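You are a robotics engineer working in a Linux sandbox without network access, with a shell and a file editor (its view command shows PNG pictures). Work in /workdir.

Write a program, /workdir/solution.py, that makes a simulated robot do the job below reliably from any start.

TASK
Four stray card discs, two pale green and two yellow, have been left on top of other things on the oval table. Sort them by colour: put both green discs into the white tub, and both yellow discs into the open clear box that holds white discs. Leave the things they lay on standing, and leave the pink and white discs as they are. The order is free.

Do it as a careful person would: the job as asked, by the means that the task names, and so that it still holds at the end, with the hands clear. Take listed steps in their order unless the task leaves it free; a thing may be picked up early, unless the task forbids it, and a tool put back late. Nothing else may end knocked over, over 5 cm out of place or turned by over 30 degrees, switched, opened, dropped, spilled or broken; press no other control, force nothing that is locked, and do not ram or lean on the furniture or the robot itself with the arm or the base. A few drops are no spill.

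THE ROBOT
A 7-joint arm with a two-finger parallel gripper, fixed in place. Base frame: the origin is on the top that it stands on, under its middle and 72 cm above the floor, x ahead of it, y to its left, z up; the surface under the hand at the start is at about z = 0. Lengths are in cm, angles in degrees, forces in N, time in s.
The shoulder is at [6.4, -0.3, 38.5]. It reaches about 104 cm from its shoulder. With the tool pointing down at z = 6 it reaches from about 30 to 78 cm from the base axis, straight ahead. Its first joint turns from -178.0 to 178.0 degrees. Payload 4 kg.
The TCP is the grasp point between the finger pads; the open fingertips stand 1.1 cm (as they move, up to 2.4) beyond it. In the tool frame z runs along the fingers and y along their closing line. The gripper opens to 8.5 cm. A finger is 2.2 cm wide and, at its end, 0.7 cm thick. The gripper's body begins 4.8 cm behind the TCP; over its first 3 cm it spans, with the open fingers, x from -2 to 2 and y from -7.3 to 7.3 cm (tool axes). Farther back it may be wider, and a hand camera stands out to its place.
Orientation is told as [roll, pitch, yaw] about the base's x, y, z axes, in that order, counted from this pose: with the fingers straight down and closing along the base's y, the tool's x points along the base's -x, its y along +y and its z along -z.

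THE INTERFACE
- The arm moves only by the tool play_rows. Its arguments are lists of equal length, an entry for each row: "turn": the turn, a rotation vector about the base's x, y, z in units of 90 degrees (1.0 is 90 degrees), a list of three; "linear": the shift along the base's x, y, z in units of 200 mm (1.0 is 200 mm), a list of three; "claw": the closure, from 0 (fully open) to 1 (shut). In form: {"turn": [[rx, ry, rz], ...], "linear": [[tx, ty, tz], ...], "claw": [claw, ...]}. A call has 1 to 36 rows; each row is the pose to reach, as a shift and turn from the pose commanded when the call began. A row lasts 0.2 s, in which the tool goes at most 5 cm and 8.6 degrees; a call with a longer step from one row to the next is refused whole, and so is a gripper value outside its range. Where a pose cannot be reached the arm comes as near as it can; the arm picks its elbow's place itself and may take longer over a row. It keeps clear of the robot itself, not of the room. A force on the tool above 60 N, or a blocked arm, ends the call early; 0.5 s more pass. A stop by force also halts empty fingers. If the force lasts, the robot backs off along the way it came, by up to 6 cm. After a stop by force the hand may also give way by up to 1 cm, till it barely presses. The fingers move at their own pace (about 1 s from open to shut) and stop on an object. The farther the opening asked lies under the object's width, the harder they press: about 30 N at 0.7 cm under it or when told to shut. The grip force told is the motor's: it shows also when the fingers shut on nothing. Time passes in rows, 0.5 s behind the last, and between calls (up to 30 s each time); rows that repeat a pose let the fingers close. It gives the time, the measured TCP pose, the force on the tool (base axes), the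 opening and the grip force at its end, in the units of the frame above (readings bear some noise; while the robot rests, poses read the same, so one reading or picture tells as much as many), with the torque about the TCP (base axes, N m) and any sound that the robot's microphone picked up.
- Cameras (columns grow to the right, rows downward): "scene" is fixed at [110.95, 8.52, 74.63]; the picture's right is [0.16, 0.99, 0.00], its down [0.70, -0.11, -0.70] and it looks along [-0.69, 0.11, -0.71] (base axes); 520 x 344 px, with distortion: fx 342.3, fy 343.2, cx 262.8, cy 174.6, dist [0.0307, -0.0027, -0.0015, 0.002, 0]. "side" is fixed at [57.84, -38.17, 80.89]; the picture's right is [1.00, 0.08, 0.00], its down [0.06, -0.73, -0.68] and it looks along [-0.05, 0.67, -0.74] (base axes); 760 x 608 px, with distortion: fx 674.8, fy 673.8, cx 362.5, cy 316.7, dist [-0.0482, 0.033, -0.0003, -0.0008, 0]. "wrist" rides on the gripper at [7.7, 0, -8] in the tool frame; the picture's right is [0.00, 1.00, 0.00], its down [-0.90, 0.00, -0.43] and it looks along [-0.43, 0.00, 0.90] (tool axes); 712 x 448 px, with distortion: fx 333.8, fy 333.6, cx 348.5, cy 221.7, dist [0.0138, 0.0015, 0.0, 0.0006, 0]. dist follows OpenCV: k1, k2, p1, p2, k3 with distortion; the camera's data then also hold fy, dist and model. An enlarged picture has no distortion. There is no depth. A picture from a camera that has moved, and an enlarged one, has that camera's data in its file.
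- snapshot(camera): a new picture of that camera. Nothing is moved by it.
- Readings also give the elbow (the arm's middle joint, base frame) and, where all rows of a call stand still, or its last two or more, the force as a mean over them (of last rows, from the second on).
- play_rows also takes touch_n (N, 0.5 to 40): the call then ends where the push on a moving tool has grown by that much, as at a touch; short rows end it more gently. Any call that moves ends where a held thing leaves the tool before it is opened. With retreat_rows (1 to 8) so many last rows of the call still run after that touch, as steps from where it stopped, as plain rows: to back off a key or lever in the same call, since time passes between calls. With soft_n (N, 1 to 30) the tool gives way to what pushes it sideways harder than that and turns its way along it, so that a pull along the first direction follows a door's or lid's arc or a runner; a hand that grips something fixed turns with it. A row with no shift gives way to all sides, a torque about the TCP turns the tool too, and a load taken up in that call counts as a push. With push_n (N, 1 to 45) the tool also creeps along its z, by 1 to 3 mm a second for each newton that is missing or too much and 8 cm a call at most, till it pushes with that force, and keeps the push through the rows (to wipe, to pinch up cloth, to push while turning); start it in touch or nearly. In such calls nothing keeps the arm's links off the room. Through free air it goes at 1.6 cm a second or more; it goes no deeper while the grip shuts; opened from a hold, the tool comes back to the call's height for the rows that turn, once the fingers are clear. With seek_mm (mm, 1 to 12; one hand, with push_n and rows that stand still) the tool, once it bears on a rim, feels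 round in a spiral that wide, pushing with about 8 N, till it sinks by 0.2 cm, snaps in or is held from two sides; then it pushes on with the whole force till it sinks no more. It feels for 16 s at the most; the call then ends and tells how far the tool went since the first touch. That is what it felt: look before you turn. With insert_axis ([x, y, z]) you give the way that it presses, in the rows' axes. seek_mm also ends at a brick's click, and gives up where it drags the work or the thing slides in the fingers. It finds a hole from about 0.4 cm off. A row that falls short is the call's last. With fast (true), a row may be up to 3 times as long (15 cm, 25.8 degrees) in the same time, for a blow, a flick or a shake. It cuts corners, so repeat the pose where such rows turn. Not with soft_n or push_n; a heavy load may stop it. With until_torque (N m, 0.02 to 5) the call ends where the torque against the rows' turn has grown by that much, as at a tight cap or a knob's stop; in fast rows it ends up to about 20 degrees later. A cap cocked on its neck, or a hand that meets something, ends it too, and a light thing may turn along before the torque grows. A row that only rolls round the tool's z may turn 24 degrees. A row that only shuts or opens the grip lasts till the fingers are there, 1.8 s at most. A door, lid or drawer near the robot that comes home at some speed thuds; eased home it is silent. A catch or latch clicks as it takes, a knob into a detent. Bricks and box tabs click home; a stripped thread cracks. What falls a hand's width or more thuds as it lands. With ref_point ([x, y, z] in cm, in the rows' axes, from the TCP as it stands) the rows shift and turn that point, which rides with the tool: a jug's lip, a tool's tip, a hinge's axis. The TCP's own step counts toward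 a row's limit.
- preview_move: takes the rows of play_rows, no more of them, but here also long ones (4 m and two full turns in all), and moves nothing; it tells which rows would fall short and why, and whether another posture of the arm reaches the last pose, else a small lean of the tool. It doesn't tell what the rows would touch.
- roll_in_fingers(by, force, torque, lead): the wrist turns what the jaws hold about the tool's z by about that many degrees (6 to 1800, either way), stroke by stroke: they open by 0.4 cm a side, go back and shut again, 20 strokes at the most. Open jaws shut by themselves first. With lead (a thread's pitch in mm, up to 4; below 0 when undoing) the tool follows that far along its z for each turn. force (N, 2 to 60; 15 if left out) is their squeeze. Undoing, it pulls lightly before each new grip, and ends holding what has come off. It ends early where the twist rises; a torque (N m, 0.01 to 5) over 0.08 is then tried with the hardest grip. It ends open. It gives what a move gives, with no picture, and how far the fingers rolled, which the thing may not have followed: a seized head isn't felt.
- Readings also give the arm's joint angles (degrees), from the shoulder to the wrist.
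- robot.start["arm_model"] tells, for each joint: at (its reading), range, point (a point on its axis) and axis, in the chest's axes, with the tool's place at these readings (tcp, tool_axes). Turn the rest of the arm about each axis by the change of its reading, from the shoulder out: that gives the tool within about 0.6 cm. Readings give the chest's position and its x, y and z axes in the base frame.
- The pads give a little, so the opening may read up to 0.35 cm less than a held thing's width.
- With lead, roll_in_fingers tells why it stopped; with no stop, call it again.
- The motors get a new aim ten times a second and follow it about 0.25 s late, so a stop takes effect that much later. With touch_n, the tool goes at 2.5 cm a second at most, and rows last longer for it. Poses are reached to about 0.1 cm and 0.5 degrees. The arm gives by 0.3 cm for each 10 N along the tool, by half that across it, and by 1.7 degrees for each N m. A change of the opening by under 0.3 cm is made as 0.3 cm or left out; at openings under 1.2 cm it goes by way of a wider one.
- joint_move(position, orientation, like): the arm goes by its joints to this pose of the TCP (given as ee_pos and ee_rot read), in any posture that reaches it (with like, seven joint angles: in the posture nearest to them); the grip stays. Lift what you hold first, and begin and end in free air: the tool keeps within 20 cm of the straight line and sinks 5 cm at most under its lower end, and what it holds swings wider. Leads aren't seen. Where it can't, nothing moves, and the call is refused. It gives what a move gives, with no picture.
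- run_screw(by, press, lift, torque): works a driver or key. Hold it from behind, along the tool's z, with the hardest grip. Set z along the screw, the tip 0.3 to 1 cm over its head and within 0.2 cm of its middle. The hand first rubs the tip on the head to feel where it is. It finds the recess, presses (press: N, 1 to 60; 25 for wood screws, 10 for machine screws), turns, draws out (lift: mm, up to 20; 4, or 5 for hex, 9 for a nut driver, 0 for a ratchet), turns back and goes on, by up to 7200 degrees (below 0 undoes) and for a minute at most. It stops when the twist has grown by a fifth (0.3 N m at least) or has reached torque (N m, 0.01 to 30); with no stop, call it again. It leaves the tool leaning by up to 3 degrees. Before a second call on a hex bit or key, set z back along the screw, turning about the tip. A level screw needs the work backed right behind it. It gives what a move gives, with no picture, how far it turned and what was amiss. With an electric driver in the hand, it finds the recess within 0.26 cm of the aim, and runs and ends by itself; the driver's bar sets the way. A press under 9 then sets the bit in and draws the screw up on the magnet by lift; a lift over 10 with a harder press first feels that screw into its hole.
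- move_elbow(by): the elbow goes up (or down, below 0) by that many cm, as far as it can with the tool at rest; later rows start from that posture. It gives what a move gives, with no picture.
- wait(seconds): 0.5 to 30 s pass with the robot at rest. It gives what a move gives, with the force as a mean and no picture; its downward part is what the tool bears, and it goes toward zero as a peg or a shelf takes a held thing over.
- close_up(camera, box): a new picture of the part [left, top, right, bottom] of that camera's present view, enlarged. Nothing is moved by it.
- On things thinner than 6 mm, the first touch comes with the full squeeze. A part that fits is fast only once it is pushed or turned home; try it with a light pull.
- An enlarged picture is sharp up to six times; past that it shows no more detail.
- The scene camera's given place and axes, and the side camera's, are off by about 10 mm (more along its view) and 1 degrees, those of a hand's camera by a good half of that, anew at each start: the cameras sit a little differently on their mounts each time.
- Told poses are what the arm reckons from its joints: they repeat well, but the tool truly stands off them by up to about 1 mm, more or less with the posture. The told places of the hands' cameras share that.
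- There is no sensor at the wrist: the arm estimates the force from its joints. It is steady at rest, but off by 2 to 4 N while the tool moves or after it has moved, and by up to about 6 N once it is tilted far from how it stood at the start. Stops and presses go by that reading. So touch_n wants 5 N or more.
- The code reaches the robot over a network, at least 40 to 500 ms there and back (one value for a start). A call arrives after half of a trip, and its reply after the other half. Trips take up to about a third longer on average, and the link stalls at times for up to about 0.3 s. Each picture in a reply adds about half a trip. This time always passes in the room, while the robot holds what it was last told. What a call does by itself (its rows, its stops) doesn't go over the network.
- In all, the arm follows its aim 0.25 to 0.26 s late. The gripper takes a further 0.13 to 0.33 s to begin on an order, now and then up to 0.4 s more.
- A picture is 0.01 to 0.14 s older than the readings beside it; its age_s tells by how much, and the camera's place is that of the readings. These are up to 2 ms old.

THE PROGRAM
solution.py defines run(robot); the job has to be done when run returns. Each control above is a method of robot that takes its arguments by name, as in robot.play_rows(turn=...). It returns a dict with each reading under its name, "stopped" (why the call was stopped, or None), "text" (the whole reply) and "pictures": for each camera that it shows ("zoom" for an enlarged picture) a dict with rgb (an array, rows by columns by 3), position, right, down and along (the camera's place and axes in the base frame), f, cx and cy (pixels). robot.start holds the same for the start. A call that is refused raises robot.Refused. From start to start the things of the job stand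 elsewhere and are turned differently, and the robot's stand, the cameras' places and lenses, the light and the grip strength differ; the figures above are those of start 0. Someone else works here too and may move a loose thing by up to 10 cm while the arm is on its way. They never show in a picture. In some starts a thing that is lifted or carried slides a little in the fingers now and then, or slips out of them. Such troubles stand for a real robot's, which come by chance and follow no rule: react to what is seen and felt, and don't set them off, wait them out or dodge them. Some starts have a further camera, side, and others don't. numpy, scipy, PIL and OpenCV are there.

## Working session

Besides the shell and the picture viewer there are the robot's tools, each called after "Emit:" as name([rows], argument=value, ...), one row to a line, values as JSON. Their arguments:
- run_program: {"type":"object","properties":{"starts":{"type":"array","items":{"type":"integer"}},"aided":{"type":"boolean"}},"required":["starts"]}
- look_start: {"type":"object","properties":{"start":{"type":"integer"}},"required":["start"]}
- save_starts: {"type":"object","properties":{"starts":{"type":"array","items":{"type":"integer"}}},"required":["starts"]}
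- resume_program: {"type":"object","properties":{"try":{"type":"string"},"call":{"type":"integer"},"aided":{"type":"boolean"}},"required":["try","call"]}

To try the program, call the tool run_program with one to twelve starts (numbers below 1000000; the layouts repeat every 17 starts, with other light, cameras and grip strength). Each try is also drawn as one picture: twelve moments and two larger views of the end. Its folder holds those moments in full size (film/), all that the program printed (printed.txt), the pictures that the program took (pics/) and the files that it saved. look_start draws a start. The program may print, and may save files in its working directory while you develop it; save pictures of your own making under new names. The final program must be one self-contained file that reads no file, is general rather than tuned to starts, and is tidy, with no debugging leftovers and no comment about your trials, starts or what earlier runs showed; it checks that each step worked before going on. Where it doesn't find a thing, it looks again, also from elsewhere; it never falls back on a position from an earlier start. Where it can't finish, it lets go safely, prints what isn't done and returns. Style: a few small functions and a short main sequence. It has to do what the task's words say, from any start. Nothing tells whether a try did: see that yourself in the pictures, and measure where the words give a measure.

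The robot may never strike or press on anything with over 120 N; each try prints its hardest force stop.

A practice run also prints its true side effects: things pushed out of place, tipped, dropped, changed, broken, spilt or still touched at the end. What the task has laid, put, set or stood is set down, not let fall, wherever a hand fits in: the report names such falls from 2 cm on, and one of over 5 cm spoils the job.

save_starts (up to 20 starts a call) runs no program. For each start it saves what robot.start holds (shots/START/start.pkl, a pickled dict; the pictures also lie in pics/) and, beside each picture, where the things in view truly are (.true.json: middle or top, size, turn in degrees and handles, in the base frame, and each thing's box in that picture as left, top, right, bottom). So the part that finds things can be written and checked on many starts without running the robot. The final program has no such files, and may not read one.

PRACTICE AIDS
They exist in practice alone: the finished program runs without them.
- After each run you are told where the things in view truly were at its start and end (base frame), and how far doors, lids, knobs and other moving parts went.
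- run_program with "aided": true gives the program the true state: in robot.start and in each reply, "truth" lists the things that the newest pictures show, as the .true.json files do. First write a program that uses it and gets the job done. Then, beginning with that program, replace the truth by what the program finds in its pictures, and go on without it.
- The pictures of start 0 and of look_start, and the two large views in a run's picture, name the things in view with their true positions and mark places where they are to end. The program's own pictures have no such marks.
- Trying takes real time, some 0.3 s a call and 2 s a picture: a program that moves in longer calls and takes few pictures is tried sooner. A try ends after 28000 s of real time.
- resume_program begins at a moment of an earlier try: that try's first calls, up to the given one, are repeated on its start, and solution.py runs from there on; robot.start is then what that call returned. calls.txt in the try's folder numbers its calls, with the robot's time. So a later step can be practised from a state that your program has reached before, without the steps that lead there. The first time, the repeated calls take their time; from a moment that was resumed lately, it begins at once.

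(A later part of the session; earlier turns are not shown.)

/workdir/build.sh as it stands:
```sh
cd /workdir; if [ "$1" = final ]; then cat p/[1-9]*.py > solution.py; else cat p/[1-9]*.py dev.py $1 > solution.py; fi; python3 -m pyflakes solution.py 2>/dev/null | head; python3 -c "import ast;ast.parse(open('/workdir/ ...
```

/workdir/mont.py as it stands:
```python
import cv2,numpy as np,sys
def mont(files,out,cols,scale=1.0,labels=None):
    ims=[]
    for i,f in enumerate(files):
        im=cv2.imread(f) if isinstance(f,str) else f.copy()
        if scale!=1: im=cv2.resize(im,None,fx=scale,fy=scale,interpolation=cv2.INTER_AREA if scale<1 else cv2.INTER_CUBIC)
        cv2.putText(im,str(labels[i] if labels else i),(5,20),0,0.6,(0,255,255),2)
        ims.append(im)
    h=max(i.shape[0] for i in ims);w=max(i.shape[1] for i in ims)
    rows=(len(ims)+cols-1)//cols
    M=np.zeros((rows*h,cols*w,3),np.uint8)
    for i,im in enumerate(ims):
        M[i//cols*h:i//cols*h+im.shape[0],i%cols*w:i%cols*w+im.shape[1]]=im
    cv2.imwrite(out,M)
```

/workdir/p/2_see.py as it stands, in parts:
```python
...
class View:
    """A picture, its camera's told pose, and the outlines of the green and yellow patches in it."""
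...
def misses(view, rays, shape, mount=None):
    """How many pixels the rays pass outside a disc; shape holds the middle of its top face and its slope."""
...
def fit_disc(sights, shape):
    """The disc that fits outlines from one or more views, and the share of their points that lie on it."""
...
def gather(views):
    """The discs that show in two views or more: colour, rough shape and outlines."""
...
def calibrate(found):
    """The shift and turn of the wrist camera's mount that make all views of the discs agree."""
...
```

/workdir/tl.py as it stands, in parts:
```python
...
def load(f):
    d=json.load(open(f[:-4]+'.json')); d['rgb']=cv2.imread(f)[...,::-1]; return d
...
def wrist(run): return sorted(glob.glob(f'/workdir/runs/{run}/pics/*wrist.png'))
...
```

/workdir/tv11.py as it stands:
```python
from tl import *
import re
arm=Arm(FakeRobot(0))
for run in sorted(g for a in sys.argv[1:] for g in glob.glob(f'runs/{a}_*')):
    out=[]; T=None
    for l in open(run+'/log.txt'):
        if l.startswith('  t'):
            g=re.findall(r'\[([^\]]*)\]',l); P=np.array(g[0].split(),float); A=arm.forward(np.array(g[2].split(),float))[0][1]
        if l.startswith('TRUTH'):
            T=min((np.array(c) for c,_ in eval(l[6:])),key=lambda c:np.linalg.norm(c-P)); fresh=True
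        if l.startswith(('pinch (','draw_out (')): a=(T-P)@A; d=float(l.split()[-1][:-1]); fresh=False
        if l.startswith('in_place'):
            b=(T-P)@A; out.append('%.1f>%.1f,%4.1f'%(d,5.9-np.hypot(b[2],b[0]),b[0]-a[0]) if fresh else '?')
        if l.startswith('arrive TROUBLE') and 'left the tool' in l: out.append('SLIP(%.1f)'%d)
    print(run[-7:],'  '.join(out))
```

View /workdir/m1.png

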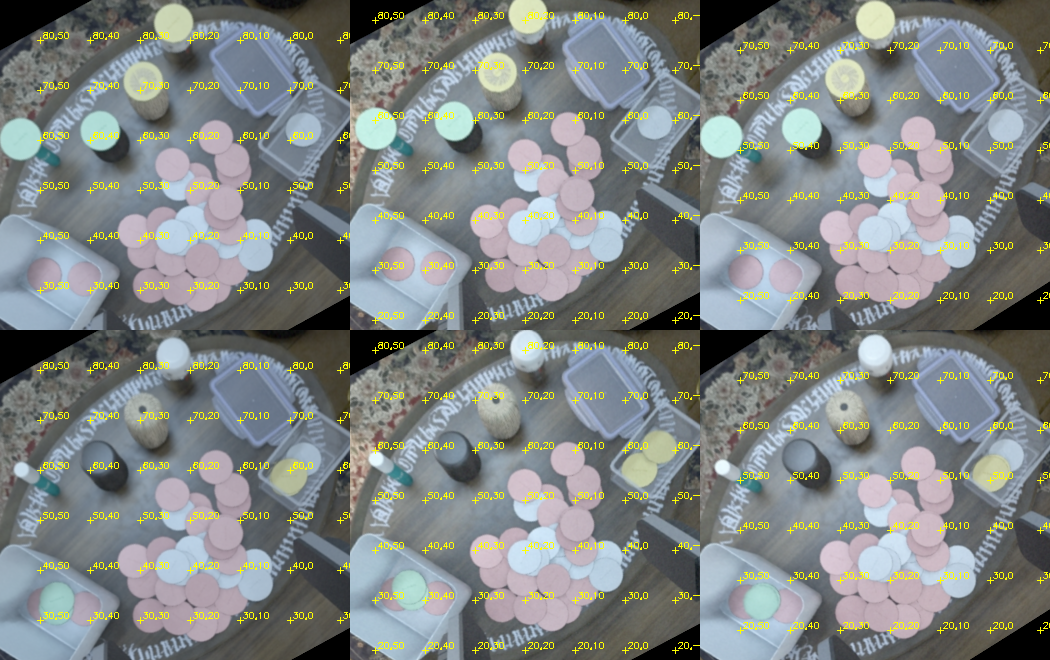

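View /workdir/runs/033_start47/film.png

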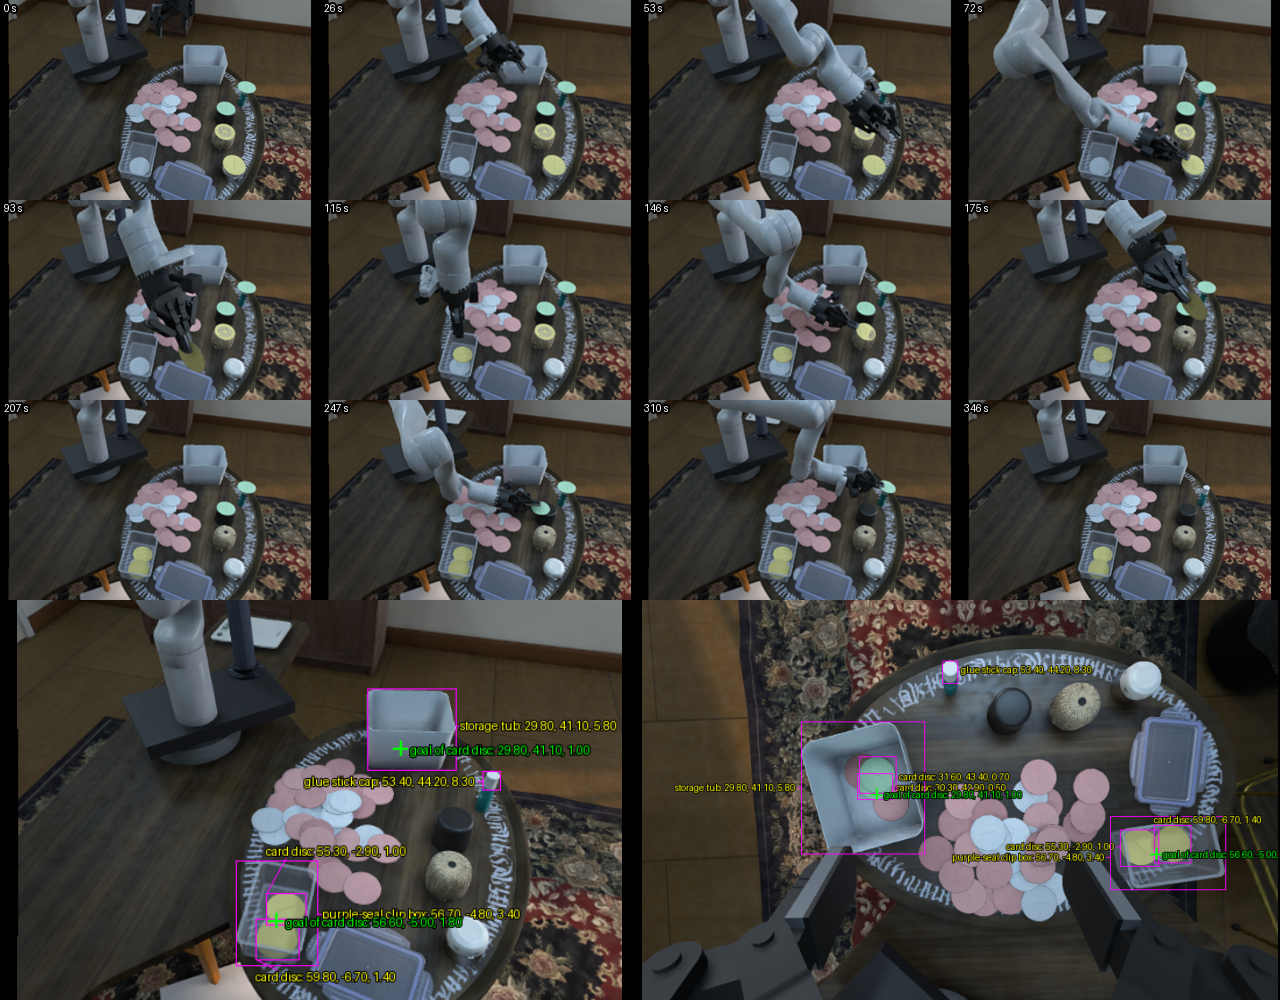

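Emit:
run_program(starts=[101,257,1003,4242,7771,12345,54321,99991,250007,480013,731009,999983])

```text
start 101: the program ran to its end; ended at 399 s after 193 calls; force stops 0; side effects: none; picture: runs/034_start101/film.png
truly, at the start (base frame, cm): card disc middle [75.7, 19.1, 6.3], turned -45.0 degrees; purple-seal clip box middle [56.7, -4.8, 3.4], turned -39.0 degrees; card disc middle [64.7, 24.4, 7.1], turned -45.0 degrees; card disc middle [56.2, 32.2, 6.7], turned -45.0 degrees; storage tub middle [29.8, 41.1, 5.8], turned -32.0 degrees; card disc middle [53.4, 44.2, 9.8], turned -45.0 degrees; card disc middle [37.8, 20.1, 0.6], turned -29.0 degrees; card disc middle [40.5, 16.3, 0.5], turned 33.0 degrees; card disc middle [37.4, 18.4, 0.5], turned 176.0 degrees; card disc middle [40.3, 21.9, 0.2], turned 115.0 degrees; card disc middle [41.3, 13.1, 0.3], turned -49.0 degrees; card disc middle [48.5, 18.9, 0.2], turned -82.0 degrees; card disc middle [46.5, 14.1, 0.3], turned 47.0 degrees; card disc middle [42.5, 10.4, 0.7], turned 123.0 degrees; card disc middle [37.1, 13.9, 0.2], turned 179.0 degrees; card disc middle [44.4, 9.5, 0.7], turned -178.0 degrees
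truly, at the end (base frame, cm): card disc middle [55.5, -2.9, 1.2], turned 73.0 degrees; purple-seal clip box middle [56.7, -4.8, 3.4], turned -39.0 degrees; card disc middle [58.2, -5.2, 1.3], turned -138.0 degrees; card disc middle [30.3, 43.1, 0.5], turned -71.0 degrees; storage tub middle [29.8, 41.1, 5.8], turned -32.0 degrees; card disc middle [30.3, 43.0, 0.7], turned 124.0 degrees; glue stick cap middle [53.4, 44.2, 8.3], turned -45.0 degrees
truly, parts that move: dial turns from 0 (shut) to 355 (open) degrees: 0 at the start, 0 to 0.6 on the way, 0.6 at the end; purple lid two-dot clip turns from 90 (shut) to 0 (open) degrees: -5 at the start, -5 to -5 on the way, -5 at the end; purple lid one-dot clip turns from 90 (shut) to 0 (open) degrees: -4 at the start, -4 to -4 on the way, -4 at the end; purple lid four-dot clip turns from 90 (shut) to 0 (open) degrees: 6 at the start, 6 to 6 on the way, 6 at the end; purple lid three-dot clip turns from 90 (shut) to 0 (open) degrees: 12 at the start, 12 to 12 on the way, 12 at the end

start 257: the program ran to its end; ended at 373 s after 195 calls; force stops 0; side effects: none; picture: runs/034_start257/film.png
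truly, at the start (base frame, cm): card disc middle [75.7, 19.1, 6.3], turned -45.0 degrees; purple-seal clip box middle [56.7, -4.8, 3.4], turned -39.0 degrees; card disc middle [64.7, 24.4, 7.1], turned -45.0 degrees; card disc middle [56.2, 32.2, 6.7], turned -45.0 degrees; storage tub middle [29.8, 41.1, 5.8], turned -32.0 degrees; card disc middle [53.4, 44.2, 9.8], turned -45.0 degrees; card disc middle [38.9, 27.7, 0.2], turned -109.0 degrees; card disc middle [34.8, 25.8, 0.1], turned -43.0 degrees; card disc middle [29.3, 37.8, 0.4], turned 134.0 degrees; card disc middle [40.3, 21.9, 0.2], turned 115.0 degrees; card disc middle [37.8, 20.1, 0.6], turned -29.0 degrees; card disc middle [27.9, 24.7, 0.1], turned -118.0 degrees; card disc middle [33.3, 20.2, 0.3], turned 13.0 degrees; card disc middle [37.4, 18.4, 0.5], turned 176.0 degrees; flask cup middle [56.6, 32.5, 3.3], turned -45.0 degrees; card disc middle [27.5, 18.9, 0.3], turned 55.0 degrees
truly, at the end (base frame, cm): card disc middle [55.7, -3.1, 1.2], turned -134.0 degrees; purple-seal clip box middle [56.7, -4.8, 3.4], turned -39.0 degrees; card disc middle [59.0, -5.8, 1.3], turned 25.0 degrees; card disc middle [30.9, 41.8, 0.5], turned 125.0 degrees; storage tub middle [29.8, 41.1, 5.8], turned -32.0 degrees; card disc middle [30.2, 43.0, 0.7], turned 125.0 degrees
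truly, parts that move: dial turns from 0 (shut) to 355 (open) degrees: 0 at the start, 0 to 1.2 on the way, 1 at the end; purple lid two-dot clip turns from 90 (shut) to 0 (open) degrees: -5 at the start, -5 to -5 on the way, -5 at the end; purple lid one-dot clip turns from 90 (shut) to 0 (open) degrees: -4 at the start, -4 to -4 on the way, -4 at the end; purple lid four-dot clip turns from 90 (shut) to 0 (open) degrees: 6 at the start, 6 to 6 on the way, 6 at the end; purple lid three-dot clip turns from 90 (shut) to 0 (open) degrees: 12 at the start, 12 to 12 on the way, 12 at the end

start 1003: the program ran to its end; ended at 373 s after 194 calls; force stops 0; side effects: none; picture: runs/034_start1003/film.png
truly, at the start (base frame, cm): card disc middle [79.2, 22.7, 6.3], turned -45.0 degrees; purple-seal clip box middle [60.3, -1.3, 3.4], turned -39.0 degrees; card disc middle [68.2, 28.0, 7.1], turned -45.0 degrees; card disc middle [59.7, 35.7, 6.7], turned -45.0 degrees; storage tub middle [33.3, 44.6, 5.8], turned -32.0 degrees; card disc middle [56.9, 47.8, 9.8], turned -45.0 degrees; card disc middle [62.4, -2.4, 1.1], turned -150.0 degrees; card disc middle [41.4, 7.1, 0.1], turned 137.0 degrees; card disc middle [62.4, -2.5, 0.9], turned 30.0 degrees; card disc middle [37.8, 7.1, 0.3], turned -47.0 degrees; card disc middle [62.4, -2.4, 0.8], turned -35.0 degrees
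truly, at the end (base frame, cm): card disc middle [59.2, 0.4, 1.1], turned 84.0 degrees; purple-seal clip box middle [60.3, -1.3, 3.4], turned -39.0 degrees; card disc middle [58.8, 0.7, 1.2], turned 90.0 degrees; card disc middle [33.4, 46.2, 0.5], turned -45.0 degrees; storage tub middle [33.3, 44.6, 5.8], turned -32.0 degrees; card disc middle [33.9, 46.9, 0.7], turned 140.0 degrees; glue stick cap middle [56.9, 47.8, 8.3], turned -45.0 degrees
truly, parts that move: dial turns from 0 (shut) to 355 (open) degrees: 0 at the start, 0 to 0.2 on the way, 0.1 at the end; purple lid two-dot clip turns from 90 (shut) to 0 (open) degrees: -5 at the start, -5 to -5 on the way, -5 at the end; purple lid one-dot clip turns from 90 (shut) to 0 (open) degrees: -4 at the start, -4 to -4 on the way, -4 at the end; purple lid four-dot clip turns from 90 (shut) to 0 (open) degrees: 6 at the start, 6 to 6 on the way, 6 at the end; purple lid three-dot clip turns from 90 (shut) to 0 (open) degrees: 12 at the start, 12 to 12 on the way, 12 at the end

start 4242: the program ran to its end; ended at 374 s after 194 calls; force stops 0; side effects: none; picture: runs/034_start4242/film.png
truly, at the start (base frame, cm): card disc middle [79.2, 22.7, 6.3], turned -45.0 degrees; purple-seal clip box middle [60.3, -1.3, 3.4], turned -39.0 degrees; card disc middle [68.2, 28.0, 7.1], turned -45.0 degrees; card disc middle [59.7, 35.7, 6.7], turned -45.0 degrees; storage tub middle [33.3, 44.6, 5.8], turned -32.0 degrees; card disc middle [56.9, 47.8, 9.8], turned -45.0 degrees; card disc middle [38.4, 29.4, 0.1], turned -43.0 degrees; card disc middle [36.8, 23.8, 0.3], turned 13.0 degrees; card disc middle [31.5, 28.3, 0.1], turned -118.0 degrees; card disc middle [41.3, 23.6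, 0.6], turned -29.0 degrees; card disc middle [42.4, 31.3, 0.2], turned -109.0 degrees; card disc middle [41.0, 22.0, 0.5], turned 176.0 degrees; card disc middle [31.1, 22.5, 0.3], turned 55.0 degrees; card disc middle [43.9, 25.5, 0.2], turned 115.0 degrees; card disc middle [36.5, 17.7, 0.6], turned -32.0 degrees; card disc middle [44.0, 19.8, 0.5], turned 33.0 degrees
truly, at the end (base frame, cm): card disc middle [59.2, 0.4, 1.1], turned 88.0 degrees; purple-seal clip box middle [60.3, -1.3, 3.4], turned -39.0 degrees; card disc middle [59.0, 0.6, 1.2], turned 90.0 degrees; card disc middle [34.3, 46.4, 0.5], turned -63.0 degrees; storage tub middle [33.3, 44.6, 5.8], turned -32.0 degrees; card disc middle [33.7, 46.1, 0.7], turned 125.0 degrees; glue stick cap middle [56.9, 47.8, 8.3], turned -45.0 degrees
truly, parts that move: dial turns from 0 (shut) to 355 (open) degrees: 0 at the start, 0 to 0.9 on the way, 0.7 at the end; purple lid two-dot clip turns from 90 (shut) to 0 (open) degrees: -5 at the start, -5 to -5 on the way, -5 at the end; purple lid one-dot clip turns from 90 (shut) to 0 (open) degrees: -4 at the start, -4 to -4 on the way, -4 at the end; purple lid four-dot clip turns from 90 (shut) to 0 (open) degrees: 6 at the start, 6 to 6 on the way, 6 at the end; purple lid three-dot clip turns from 90 (shut) to 0 (open) degrees: 12 at the start, 12 to 12 on the way, 12 at the end

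start 7771: the program ran to its end; ended at 367 s after 191 calls; force stops 0; side effects: none; picture: runs/034_start7771/film.png
truly, at the start (base frame, cm): card disc middle [75.7, 19.1, 6.3], turned -45.0 degrees; purple-seal clip box middle [56.7, -4.8, 3.4], turned -39.0 degrees; card disc middle [64.7, 24.4, 7.1], turned -45.0 degrees; card disc middle [56.2, 32.2, 6.7], turned -45.0 degrees; storage tub middle [29.8, 41.1, 5.8], turned -32.0 degrees; card disc middle [53.4, 44.2, 9.8], turned -45.0 degrees; card disc middle [40.5, 16.3, 0.5], turned 33.0 degrees; card disc middle [37.8, 20.1, 0.6], turned -29.0 degrees; card disc middle [40.3, 21.9, 0.2], turned 115.0 degrees; card disc middle [37.4, 18.4, 0.5], turned 176.0 degrees; card disc middle [48.5, 18.9, 0.2], turned -82.0 degrees; card disc middle [41.3, 13.1, 0.3], turned -49.0 degrees; card disc middle [46.5, 14.1, 0.3], turned 47.0 degrees; flask cup middle [56.6, 32.5, 3.3], turned -45.0 degrees; card disc middle [42.5, 10.4, 0.7], turned 123.0 degrees; glue stick cap middle [53.4, 44.2, 8.3], turned -45.0 degrees
truly, at the end (base frame, cm): card disc middle [54.8, -2.7, 1.0], turned 89.0 degrees; purple-seal clip box middle [56.7, -4.8, 3.4], turned -39.0 degrees; card disc middle [55.0, -2.7, 1.2], turned 84.0 degrees; card disc middle [31.2, 41.9, 0.5], turned 125.0 degrees; storage tub middle [29.8, 41.1, 5.8], turned -32.0 degrees; card disc middle [30.5, 43.7, 0.7], turned 140.0 degrees; glue stick cap middle [53.4, 44.2, 8.3], turned -45.0 degrees
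truly, parts that move: dial turns from 0 (shut) to 355 (open) degrees: 0 at the start, 0 to 0.8 on the way, 0.3 at the end; purple lid two-dot clip turns from 90 (shut) to 0 (open) degrees: -5 at the start, -5 to -5 on the way, -5 at the end; purple lid one-dot clip turns from 90 (shut) to 0 (open) degrees: -4 at the start, -4 to -4 on the way, -4 at the end; purple lid four-dot clip turns from 90 (shut) to 0 (open) degrees: 6 at the start, 6 to 6 on the way, 6 at the end; purple lid three-dot clip turns from 90 (shut) to 0 (open) degrees: 12 at the start, 12 to 12 on the way, 12 at the end

start 12345: the program ran to its end; ended at 332 s after 189 calls; force stops 0; side effects: none; picture: runs/034_start12345/film.png
truly, at the start (base frame, cm): card disc middle [79.2, 22.7, 6.3], turned -45.0 degrees; purple-seal clip box middle [60.3, -1.3, 3.4], turned -39.0 degrees; card disc middle [68.2, 28.0, 7.1], turned -45.0 degrees; card disc middle [59.7, 35.7, 6.7], turned -45.0 degrees; storage tub middle [33.3, 44.6, 5.8], turned -32.0 degrees; card disc middle [56.9, 47.8, 9.8], turned -45.0 degrees; card disc middle [41.3, 23.6, 0.6], turned -29.0 degrees; card disc middle [41.0, 22.0, 0.5], turned 176.0 degrees; card disc middle [36.8, 23.8, 0.3], turned 13.0 degrees; card disc middle [43.9, 25.5, 0.2], turned 115.0 degrees; card disc middle [36.5, 17.7, 0.6], turned -32.0 degrees; card disc middle [38.4, 29.4, 0.1], turned -43.0 degrees; card disc middle [44.0, 19.8, 0.5], turned 33.0 degrees; card disc middle [42.4, 31.3, 0.2], turned -109.0 degrees; card disc middle [31.1, 22.5, 0.3], turned 55.0 degrees; card disc middle [40.6, 17.4, 0.2], turned 179.0 degrees
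truly, at the end (base frame, cm): card disc middle [59.2, 0.4, 1.1], turned 76.0 degrees; purple-seal clip box middle [60.3, -1.3, 3.4], turned -39.0 degrees; card disc middle [74.7, 5.9, 0.9], turned 88.0 degrees; card disc middle [33.3, 46.9, 0.5], turned -29.0 degrees; storage tub middle [33.3, 44.6, 5.8], turned -32.0 degrees; card disc middle [33.9, 47.0, 0.7], turned 140.0 degrees
truly, parts that move: dial turns from 0 (shut) to 355 (open) degrees: 0 at the start, 0 to 1.3 on the way, 0.9 at the end; purple lid two-dot clip turns from 90 (shut) to 0 (open) degrees: -5 at the start, -5 to -5 on the way, -5 at the end; purple lid one-dot clip turns from 90 (shut) to 0 (open) degrees: -4 at the start, -4 to -4 on the way, -4 at the end; purple lid four-dot clip turns from 90 (shut) to 0 (open) degrees: 6 at the start, 6 to 6 on the way, 6 at the end; purple lid three-dot clip turns from 90 (shut) to 0 (open) degrees: 12 at the start, 12 to 12 on the way, 12 at the end
Trouble: the arm stopped short (the held thing left the tool; the commanded pose is now the measured one).
Not done: 1 yellow disc(s) not seen to be laid in the clear box.

start 54321: the program ran to its end; ended at 348 s after 195 calls; force stops 0; side effects: none; picture: runs/034_start54321/film.png
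truly, at the start (base frame, cm): card disc middle [79.2, 22.6, 6.3], turned -45.0 degrees; purple-seal clip box middle [60.3, -1.3, 3.4], turned -39.0 degrees; card disc middle [68.2, 27.9, 7.1], turned -45.0 degrees; card disc middle [59.8, 35.7, 6.7], turned -45.0 degrees; storage tub middle [33.3, 44.6, 5.8], turned -32.0 degrees; card disc middle [56.9, 47.7, 9.8], turned -45.0 degrees; card disc middle [31.5, 28.2, 0.1], turned -118.0 degrees; card disc middle [38.4, 29.4, 0.1], turned -43.0 degrees; card disc middle [32.9, 41.4, 0.4], turned 134.0 degrees; card disc middle [36.8, 23.8, 0.3], turned 13.0 degrees; card disc middle [31.1, 22.5, 0.3], turned 55.0 degrees; card disc middle [42.4, 31.3, 0.2], turned -109.0 degrees; card disc middle [41.3, 23.6, 0.6], turned -29.0 degrees; card disc middle [41.0, 22.0, 0.5], turned 176.0 degrees; card disc middle [43.9, 25.5, 0.2], turned 115.0 degrees; card disc middle [36.6, 17.7, 0.6], turned -32.0 degrees
truly, at the end (base frame, cm): card disc middle [58.3, 0.7, 1.0], turned -132.0 degrees; purple-seal clip box middle [60.3, -1.3, 3.4], turned -39.0 degrees; card disc middle [58.5, 0.8, 1.2], turned 86.0 degrees; card disc middle [31.8, 43.8, 0.5], turned -63.0 degrees; storage tub middle [33.3, 44.6, 5.8], turned -32.0 degrees; card disc middle [35.0, 47.0, 0.6], turned -70.0 degrees
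truly, parts that move: dial turns from 0 (shut) to 355 (open) degrees: 0 at the start, 0 to 0.6 on the way, 0.6 at the end; purple lid two-dot clip turns from 90 (shut) to 0 (open) degrees: -5 at the start, -5 to -5 on the way, -5 at the end; purple lid one-dot clip turns from 90 (shut) to 0 (open) degrees: -4 at the start, -4 to -4 on the way, -4 at the end; purple lid four-dot clip turns from 90 (shut) to 0 (open) degrees: 6 at the start, 6 to 6 on the way, 6 at the end; purple lid three-dot clip turns from 90 (shut) to 0 (open) degrees: 12 at the start, 12 to 12 on the way, 12 at the end

start 99991: the program ran to its end; ended at 380 s after 192 calls; force stops 0; side effects: none; picture: runs/034_start99991/film.png
truly, at the start (base frame, cm): card disc middle [72.1, 22.7, 6.3], turned -45.0 degrees; purple-seal clip box middle [53.2, -1.3, 3.4], turned -39.0 degrees; card disc middle [61.2, 28.0, 7.1], turned -45.0 degrees; card disc middle [52.7, 35.7, 6.7], turned -45.0 degrees; storage tub middle [26.2, 44.6, 5.8], turned -32.0 degrees; card disc middle [49.8, 47.7, 9.8], turned -45.0 degrees; card disc middle [55.3, -2.4, 1.1], turned -150.0 degrees; card disc middle [55.3, -2.5, 0.9], turned 30.0 degrees; card disc middle [55.4, -2.4, 0.7], turned 50.0 degrees; purple lid three-dot clip middle [60.1, 1.9, 0.6], turned to 12.0 degrees (shut 90.0, open 0.0); card disc middle [49.7, 11.7, 0.2], turned 63.0 degrees; card disc middle [47.4, 11.3, 0.1], turned 36.0 degrees; purple lid two-dot clip middle [63.6, 12.6, 0.9], turned to -5.0 degrees (shut 90.0, open 0.0); card disc middle [54.3, 14.9, 0.2], turned -90.0 degrees; clip lid middle [67.5, 7.4, 0.5], turned 37.0 degrees; purple lid four-dot clip middle [71.4, 2.2, 0.7], turned to 6.0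 degrees (shut 90.0, open 0.0)
truly, at the end (base frame, cm): card disc middle [54.9, -1.9, 1.2], turned 26.0 degrees; purple-seal clip box middle [53.2, -1.3, 3.4], turned -39.0 degrees; card disc middle [52.3, 0.3, 1.3], turned 75.0 degrees; card disc middle [26.9, 46.2, 0.5], turned -73.0 degrees; storage tub middle [26.2, 44.6, 5.8], turned -32.0 degrees; card disc middle [26.7, 46.2, 0.7], turned 124.0 degrees; glue stick cap middle [49.8, 47.7, 8.3], turned -45.0 degrees
truly, parts that move: purple lid three-dot clip turns from 90 (shut) to 0 (open) degrees: 12 at the start, 12 to 12 on the way, 12 at the end; purple lid two-dot clip turns from 90 (shut) to 0 (open) degrees: -5 at the start, -5 to -5 on the way, -5 at the end; purple lid four-dot clip turns from 90 (shut) to 0 (open) degrees: 6 at the start, 6 to 6 on the way, 6 at the end; dial turns from 0 (shut) to 355 (open) degrees: 0 at the start, 0 to 1.3 on the way, 1 at the end; purple lid one-dot clip turns from 90 (shut) to 0 (open) degrees: -4 at the start, -4 to -4 on the way, -4 at the end

start 250007: the program ran to its end; ended at 356 s after 185 calls; force stops 0; side effects: none; picture: runs/034_start250007/film.png
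truly, at the start (base frame, cm): card disc middle [75.7, 19.1, 6.3], turned -45.0 degrees; purple-seal clip box middle [56.7, -4.8, 3.4], turned -39.0 degrees; card disc middle [64.7, 24.4, 7.1], turned -45.0 degrees; card disc middle [56.2, 32.2, 6.7], turned -45.0 degrees; storage tub middle [29.8, 41.1, 5.8], turned -32.0 degrees; card disc middle [53.4, 44.2, 9.8], turned -45.0 degrees; card disc middle [29.3, 37.8, 0.4], turned 134.0 degrees; card disc middle [30.1, 46.0, 0.4], turned 140.0 degrees; glue stick cap middle [53.4, 44.2, 8.3], turned -45.0 degrees; card disc middle [27.9, 24.7, 0.1], turned -118.0 degrees; card disc middle [34.8, 25.8, 0.1], turned -43.0 degrees; card disc middle [38.9, 27.7, 0.2], turned -109.0 degrees; card disc middle [33.3, 20.2, 0.3], turned 13.0 degrees; card disc middle [27.5, 18.9, 0.3], turned 55.0 degrees; card disc middle [37.8, 20.1, 0.6], turned -29.0 degrees; card disc middle [40.3, 21.9, 0.2], turned 115.0 degrees
truly, at the end (base frame, cm): card disc middle [55.1, -2.7, 1.0], turned -134.0 degrees; purple-seal clip box middle [56.7, -4.8, 3.4], turned -39.0 degrees; card disc middle [55.6, -3.1, 1.2], turned 76.0 degrees; card disc middle [29.8, 43.6, 0.5], turned -41.0 degrees; storage tub middle [29.8, 41.1, 5.8], turned -32.0 degrees; card disc middle [31.4, 43.4, 0.7], turned -70.0 degrees; glue stick cap middle [53.4, 44.2, 8.3], turned -45.0 degrees
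truly, parts that move: dial turns from 0 (shut) to 355 (open) degrees: 0 at the start, 0 to 0.6 on the way, 0.3 at the end; purple lid two-dot clip turns from 90 (shut) to 0 (open) degrees: -5 at the start, -5 to -5 on the way, -5 at the end; purple lid one-dot clip turns from 90 (shut) to 0 (open) degrees: -4 at the start, -4 to -4 on the way, -4 at the end; purple lid four-dot clip turns from 90 (shut) to 0 (open) degrees: 6 at the start, 6 to 6 on the way, 6 at the end; purple lid three-dot clip turns from 90 (shut) to 0 (open) degrees: 12 at the start, 12 to 12 on the way, 12 at the end

start 480013: the program ran to its end; ended at 423 s after 190 calls; force stops 0; side effects: none; picture: runs/034_start480013/film.png
truly, at the start (base frame, cm): card disc middle [72.1, 22.6, 6.3], turned -45.0 degrees; purple-seal clip box middle [53.2, -1.3, 3.4], turned -39.0 degrees; card disc middle [61.2, 27.9, 7.1], turned -45.0 degrees; card disc middle [52.7, 35.7, 6.7], turned -45.0 degrees; storage tub middle [26.3, 44.6, 5.8], turned -32.0 degrees; card disc middle [49.9, 47.7, 9.8], turned -45.0 degrees; glue stick cap middle [49.9, 47.7, 8.3], turned -45.0 degrees; card disc middle [35.4, 31.3, 0.2], turned -109.0 degrees; card disc middle [31.3, 29.4, 0.1], turned -43.0 degrees; card disc middle [34.2, 23.6, 0.6], turned -29.0 degrees; card disc middle [36.8, 25.5, 0.2], turned 115.0 degrees; card disc middle [29.8, 23.8, 0.3], turned 13.0 degrees; card disc middle [33.9, 22.0, 0.5], turned 176.0 degrees; card disc middle [24.4, 28.2, 0.1], turned -118.0 degrees; card disc middle [25.8, 41.4, 0.4], turned 134.0 degrees; card disc middle [37.0, 19.8, 0.5], turned 33.0 degrees
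truly, at the end (base frame, cm): card disc middle [56.2, -3.3, 1.2], turned 24.0 degrees; purple-seal clip box middle [53.2, -1.3, 3.4], turned -39.0 degrees; card disc middle [52.1, 0.4, 1.1], turned 75.0 degrees; card disc middle [26.7, 46.2, 0.5], turned -74.0 degrees; storage tub middle [26.3, 44.6, 5.8], turned -32.0 degrees; card disc middle [26.9, 46.5, 0.7], turned 126.0 degrees
truly, parts that move: dial turns from 0 (shut) to 355 (open) degrees: 0 at the start, 0 to 0.8 on the way, 0.8 at the end; purple lid two-dot clip turns from 90 (shut) to 0 (open) degrees: -5 at the start, -5 to -5 on the way, -5 at the end; purple lid one-dot clip turns from 90 (shut) to 0 (open) degrees: -4 at the start, -4 to -4 on the way, -4 at the end; purple lid four-dot clip turns from 90 (shut) to 0 (open) degrees: 6 at the start, 6 to 6 on the way, 6 at the end; purple lid three-dot clip turns from 90 (shut) to 0 (open) degrees: 12 at the start, 12 to 12 on the way, 12 at the end

start 731009: the program ran to its end; ended at 412 s after 202 calls; force stops 0; side effects: none; picture: runs/034_start731009/film.png
truly, at the start (base frame, cm): card disc middle [79.2, 22.7, 6.3], turned -45.0 degrees; purple-seal clip box middle [60.3, -1.3, 3.4], turned -39.0 degrees; card disc middle [68.2, 28.0, 7.1], turned -45.0 degrees; card disc middle [59.7, 35.7, 6.7], turned -45.0 degrees; storage tub middle [33.3, 44.6, 5.8], turned -32.0 degrees; card disc middle [56.9, 47.8, 9.8], turned -45.0 degrees; card disc middle [62.4, -2.4, 1.1], turned -150.0 degrees; card disc middle [62.4, -2.5, 0.9], turned 30.0 degrees; card disc middle [41.4, 7.1, 0.1], turned 137.0 degrees; card disc middle [47.9, 13.0, 0.7], turned -178.0 degrees; card disc middle [48.4, 13.1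, 0.6], turned -75.0 degrees; card disc middle [37.8, 7.1, 0.3], turned -47.0 degrees; card disc middle [43.1, 12.2, 0.5], turned 140.0 degrees; card disc middle [54.5, 11.3, 0.1], turned 36.0 degrees; card disc middle [46.1, 13.9, 0.7], turned 123.0 degrees; card disc middle [56.7, 11.7, 0.2], turned 63.0 degrees
truly, at the end (base frame, cm): card disc middle [59.3, 0.3, 1.1], turned 79.0 degrees; purple-seal clip box middle [60.3, -1.3, 3.4], turned -39.0 degrees; card disc middle [58.9, 0.6, 1.2], turned 89.0 degrees; card disc middle [33.5, 46.3, 0.5], turned -44.0 degrees; storage tub middle [33.3, 44.6, 5.8], turned -32.0 degrees; card disc middle [34.8, 45.4, 0.7], turned -72.0 degrees; glue stick cap middle [56.9, 47.8, 8.3], turned -45.0 degrees
truly, parts that move: dial turns from 0 (shut) to 355 (open) degrees: 0 at the start, 0 to 1.1 on the way, 0.5 at the end; purple lid two-dot clip turns from 90 (shut) to 0 (open) degrees: -5 at the start, -5 to -5 on the way, -5 at the end; purple lid one-dot clip turns from 90 (shut) to 0 (open) degrees: -4 at the start, -4 to -4 on the way, -4 at the end; purple lid four-dot clip turns from 90 (shut) to 0 (open) degrees: 6 at the start, 6 to 6 on the way, 6 at the end; purple lid three-dot clip turns from 90 (shut) to 0 (open) degrees: 12 at the start, 12 to 12 on the way, 12 at the end

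start 999983: the program ran to its end; ended at 367 s after 198 calls; force stops 0; side effects: none; picture: runs/034_start999983/film.png
truly, at the start (base frame, cm): card disc middle [79.2, 22.6, 6.3], turned -45.0 degrees; purple-seal clip box middle [60.3, -1.3, 3.4], turned -39.0 degrees; card disc middle [68.2, 27.9, 7.1], turned -45.0 degrees; card disc middle [59.8, 35.7, 6.7], turned -45.0 degrees; storage tub middle [33.3, 44.6, 5.8], turned -32.0 degrees; card disc middle [56.9, 47.7, 9.8], turned -45.0 degrees; card disc middle [31.5, 28.2, 0.1], turned -118.0 degrees; card disc middle [38.4, 29.4, 0.1], turned -43.0 degrees; card disc middle [32.9, 41.4, 0.4], turned 134.0 degrees; card disc middle [36.8, 23.8, 0.3], turned 13.0 degrees; card disc middle [31.1, 22.5, 0.3], turned 55.0 degrees; card disc middle [42.4, 31.3, 0.2], turned -109.0 degrees; card disc middle [41.3, 23.6, 0.6], turned -29.0 degrees; card disc middle [41.0, 22.0, 0.5], turned 176.0 degrees; card disc middle [43.9, 25.5, 0.2], turned 115.0 degrees; card disc middle [36.6, 17.7, 0.6], turned -32.0 degrees
truly, at the end (base frame, cm): card disc middle [59.1, 0.4, 1.1], turned 85.0 degrees; purple-seal clip box middle [60.3, -1.3, 3.4], turned -39.0 degrees; card disc middle [59.0, 0.5, 1.2], turned 96.0 degrees; card disc middle [34.4, 46.2, 0.5], turned -61.0 degrees; storage tub middle [33.3, 44.6, 5.8], turned -32.0 degrees; card disc middle [33.8, 46.4, 0.7], turned 125.0 degrees; glue stick cap middle [56.9, 47.7, 8.3], turned -45.0 degrees
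truly, parts that move: dial turns from 0 (shut) to 355 (open) degrees: 0 at the start, 0 to 1.3 on the way, 1 at the end; purple lid two-dot clip turns from 90 (shut) to 0 (open) degrees: -5 at the start, -5 to -5 on the way, -5 at the end; purple lid one-dot clip turns from 90 (shut) to 0 (open) degrees: -4 at the start, -4 to -4 on the way, -4 at the end; purple lid four-dot clip turns from 90 (shut) to 0 (open) degrees: 6 at the start, 6 to 6 on the way, 6 at the end; purple lid three-dot clip turns from 90 (shut) to 0 (open) degrees: 12 at the start, 12 to 12 on the way, 12 at the end
```

```bash
cd /workdir && awk '{printf "%s:%s:%s ", $1,$2,substr($4,1,5)}' runs/034_start12345/calls.txt | cut -d' ' -f62-100; python3 - <<'E'
from tl import *
W=wrist('034_start12345'); V=[View(load(f)) for f in W[1:8]]; m=calibrate(gather(V)); L=[]
for f in W:
    d=json.load(open(f[:-4]+'.json')); p=np.array(d['position'])
    if np.linalg.norm(p-[68.2,28,7.1])<19 and p[2]<12 and len(L)<8 and int(f[-13:-10])<135:
        v=View(load(f),m); o=v.outlines['yellow']
        if not o: continue
        sh=np.r_[68,28,7.1,0,0]; r=min(o,key=lambda r:np.median(np.abs(misses(v,r,sh)))); s=fit_disc([(v,r)],sh)[0]
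        if np.linalg.norm(s[:3]-sh[:3])>4: continue
        c=v.told[1]; z=c@[0,-.43,.9]; x=c@[0,-.9,-.43]; tcp=v.told[0]-7.7*x+8*z
        print(f[-13:-10],s,'depth %.2f'%(5.9-np.linalg.norm((s[:3]-tcp)[:2])),'side %.2f'%((s[:3]-tcp)@x)); L.append(f)
E
```

```text
62:127.2:snaps 63:131.8:play_ 64:137.1:joint 65:137.2:snaps 66:139.8:play_ 67:139.9:snaps 68:141.6:play_ 69:141.6:snaps 70:143.3:play_ 71:143.4:snaps 72:144.6:play_ 73:144.7:snaps 74:145.8:play_ 75:145.8:snaps 76:147.9:play_ 77:150.3:play_ 78:152.2:play_ 79:153.0:play_ 80:154.4:play_ 81:154.5:snaps 82:156.5:play_ 83:159.5:play_ 84:161.5:play_ 85:162.5:play_ 86:164.5:play_ 87:164.5:snaps 88:166.4:play_ 89:168.8:play_ 90:176.0:joint 91:180.0:joint 92:182.6:play_ 93:186.5:joint 94:186.6:snaps 95:188.8:joint 96:188.9:snaps 97:191.1:joint 98:191.2:snaps 99:195.7:play_ 100:201.1:joint
029 [68.18 28.01  7.23  0.   -0.  ] depth -3.87 side 9.73
032 [68.22 28.01  7.22 -0.   -0.  ] depth -3.91 side 9.65
034 [68.2  28.01  7.25  0.   -0.  ] depth -4.06 side 9.73
036 [68.21 28.02  7.23  0.   -0.  ] depth -4.13 side 9.76
038 [68.16 28.01  7.22  0.   -0.  ] depth -4.11 side 9.69
040 [68.19 28.01  7.23  0.   -0.  ] depth -4.17 side 9.70
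048 [68.19 27.99  7.22 -0.   -0.  ] depth -4.17 side 9.70
055 [68.18 28.03  7.22  0.   -0.  ] depth -4.14 side 9.68
```

```bash
cd /workdir && sh build.sh
```

```text
835 solution.py
```

Emit:
run_program(starts=[12345], aided=true)

```text
start 12345: the program ran to its end; ended at 358 s after 196 calls; force stops 0; side effects: none; picture: runs/035_start12345/film.png
truly, at the start (base frame, cm): card disc middle [79.2, 22.7, 6.3], turned -45.0 degrees; purple-seal clip box middle [60.3, -1.3, 3.4], turned -39.0 degrees; card disc middle [68.2, 28.0, 7.1], turned -45.0 degrees; card disc middle [59.7, 35.7, 6.7], turned -45.0 degrees; storage tub middle [33.3, 44.6, 5.8], turned -32.0 degrees; card disc middle [56.9, 47.8, 9.8], turned -45.0 degrees; card disc middle [41.3, 23.6, 0.6], turned -29.0 degrees; card disc middle [41.0, 22.0, 0.5], turned 176.0 degrees; card disc middle [36.8, 23.8, 0.3], turned 13.0 degrees; card disc middle [43.9, 25.5, 0.2], turned 115.0 degrees; card disc middle [36.5, 17.7, 0.6], turned -32.0 degrees; card disc middle [38.4, 29.4, 0.1], turned -43.0 degrees; card disc middle [44.0, 19.8, 0.5], turned 33.0 degrees; card disc middle [42.4, 31.3, 0.2], turned -109.0 degrees; card disc middle [31.1, 22.5, 0.3], turned 55.0 degrees; card disc middle [40.6, 17.4, 0.2], turned 179.0 degrees
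truly, at the end (base frame, cm): card disc middle [59.4, 0.2, 1.1], turned 82.0 degrees; purple-seal clip box middle [60.3, -1.3, 3.4], turned -39.0 degrees; card disc middle [58.6, 0.9, 1.1], turned 84.0 degrees; card disc middle [34.5, 45.1, 0.5], turned 115.0 degrees; storage tub middle [33.3, 44.6, 5.8], turned -32.0 degrees; card disc middle [35.0, 47.0, 0.7], turned -70.0 degrees
truly, parts that move: dial turns from 0 (shut) to 355 (open) degrees: 0 at the start, 0 to 0.6 on the way, 0.6 at the end; purple lid two-dot clip turns from 90 (shut) to 0 (open) degrees: -5 at the start, -5 to -5 on the way, -5 at the end; purple lid one-dot clip turns from 90 (shut) to 0 (open) degrees: -4 at the start, -4 to -4 on the way, -4 at the end; purple lid four-dot clip turns from 90 (shut) to 0 (open) degrees: 6 at the start, 6 to 6 on the way, 6 at the end; purple lid three-dot clip turns from 90 (shut) to 0 (open) degrees: 12 at the start, 12 to 12 on the way, 12 at the end
```

```bash
cd /workdir && sh build.sh final && cmp solution.py /tmp/solution_v1.py && echo same; python3 tv11.py 035; awk '/^plan_pinch/{n++} n==2' runs/035_start12345/log.txt | grep -v prog | sed -n '12,34p' | cut -c1-120; awk '{printf "%s:%s:%s ", $1,$2,substr($4,1,5)}' runs/035_start12345/calls.txt | cut -d' ' -f86-98; sed -n '/^def travel/,/^def back_off/p' solution.py | head -3
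```

```text
786 solution.py
same
rt12345 2.6>2.7, 0.1  2.0>2.2,-0.0  2.7>2.7, 0.2  1.8>2.0, 0.1
  t147.4 [63.65 25.91  8.42] [0.3, 1.2, 1.3] 0.16 [ 24.  82.   0. 115.   0. -95.  90.]
pinch ( 0.30)
  t149.8 [63.01 25.63  8.77] [0.4, 1.1, 3.3] 0.16 [ 24.  81.   0. 116.   0. -96.  90.]
  t151.8 [63.01 25.63  8.77] [0.3, 1.1, 3.3] 2.59 [ 24.  81.   0. 116.   0. -96.  90.]
  t152.6 [63.02 25.63  8.47] [2.7, -0.2, 2.0] 2.59 [ 24.  82.   0. 116.  -0. -96.  90.]
  t153.9 [63.64 25.91  8.34] [-1.1, 0.4, 1.5] 2.59 [ 24.  82.   0. 115.  -0. -95.  90.]
TRUTH [([67.9, 27.8, 7.1], 0)]
  t156.1 [63.64 25.91  8.34] [-0.9, 0.5, 1.8] 0.11 [ 24.  82.   0. 115.  -0. -95.  90.]
draw_out ( 0.94)
  t159.1 [62.09 25.21  8.69] [0.9, 1.2, 3.0] 0.11 [ 25.  82.   1. 118.  -0. -98.  89.]
  t161.0 [62.09 25.21  8.69] [1.2, 1.3, 2.6] 2.59 [ 24.  82.   1. 118.  -0. -98.  89.]
  t162.0 [62.09 25.21  8.35] [1.3, 3.2, 3.0] 2.59 [ 24.  83.   0. 117.   0. -99.  90.]
  t164.0 [63.62 25.9   8.03] [0.8, -0.2, 2.0] 2.59 [ 24.  82.   0. 114.   0. -95.  90.]
TRUTH [([66.9, 27.4, 7.0], 5)]
  t166.3 [63.62 25.9   8.03] [0.2, -0.9, 4.7] 0.11 [ 24.  82.   0. 114.   0. -96.  90.]
draw_out ( 2.04)
  t168.7 [63.62 25.9  18.  ] [-0.1, 2.2, 0.3] 0.11 [ 24.  67.  -0. 124.   0. -90.  90.]
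take None
  t175.9 [77.74 14.67 38.77] [-1.0, 1.4, 1.7] 0.16 [10. 32. -2. 96. -5. -5. -7.]
  t183.1 [58.17  0.95 25.  ] [-1.1, -1.3, -2.4] 0.16 [  -2.   46.   -1.   68.   -5.   79. -110.]
TRUTH [([57.4, 1.3, 21.4], 76)]
in_place 
  t185.9 [58.17  0.95 10.49] [-1.3, -0.1, 0.2] 0.16 [  -3.   57.   -1.   74.   -5.   62. -109.]
86:164.0:play_ 87:164.1:snaps 88:166.3:play_ 89:168.7:play_ 90:175.9:joint 91:183.1:joint 92:183.2:snaps 93:185.9:play_ 94:188.1:play_ 95:190.1:play_ 96:192.6:play_ 97:195.4:play_ 98:195.5:snaps
def travel(arm, scene, pose, joints):
    """Swing through free air to a pose, by way of a high one if the direct way is tight."""
    steps = np.vstack([arm_balls(arm, q) for q in np.linspace(arm.joints, joints, 16)[1:-1]])
```

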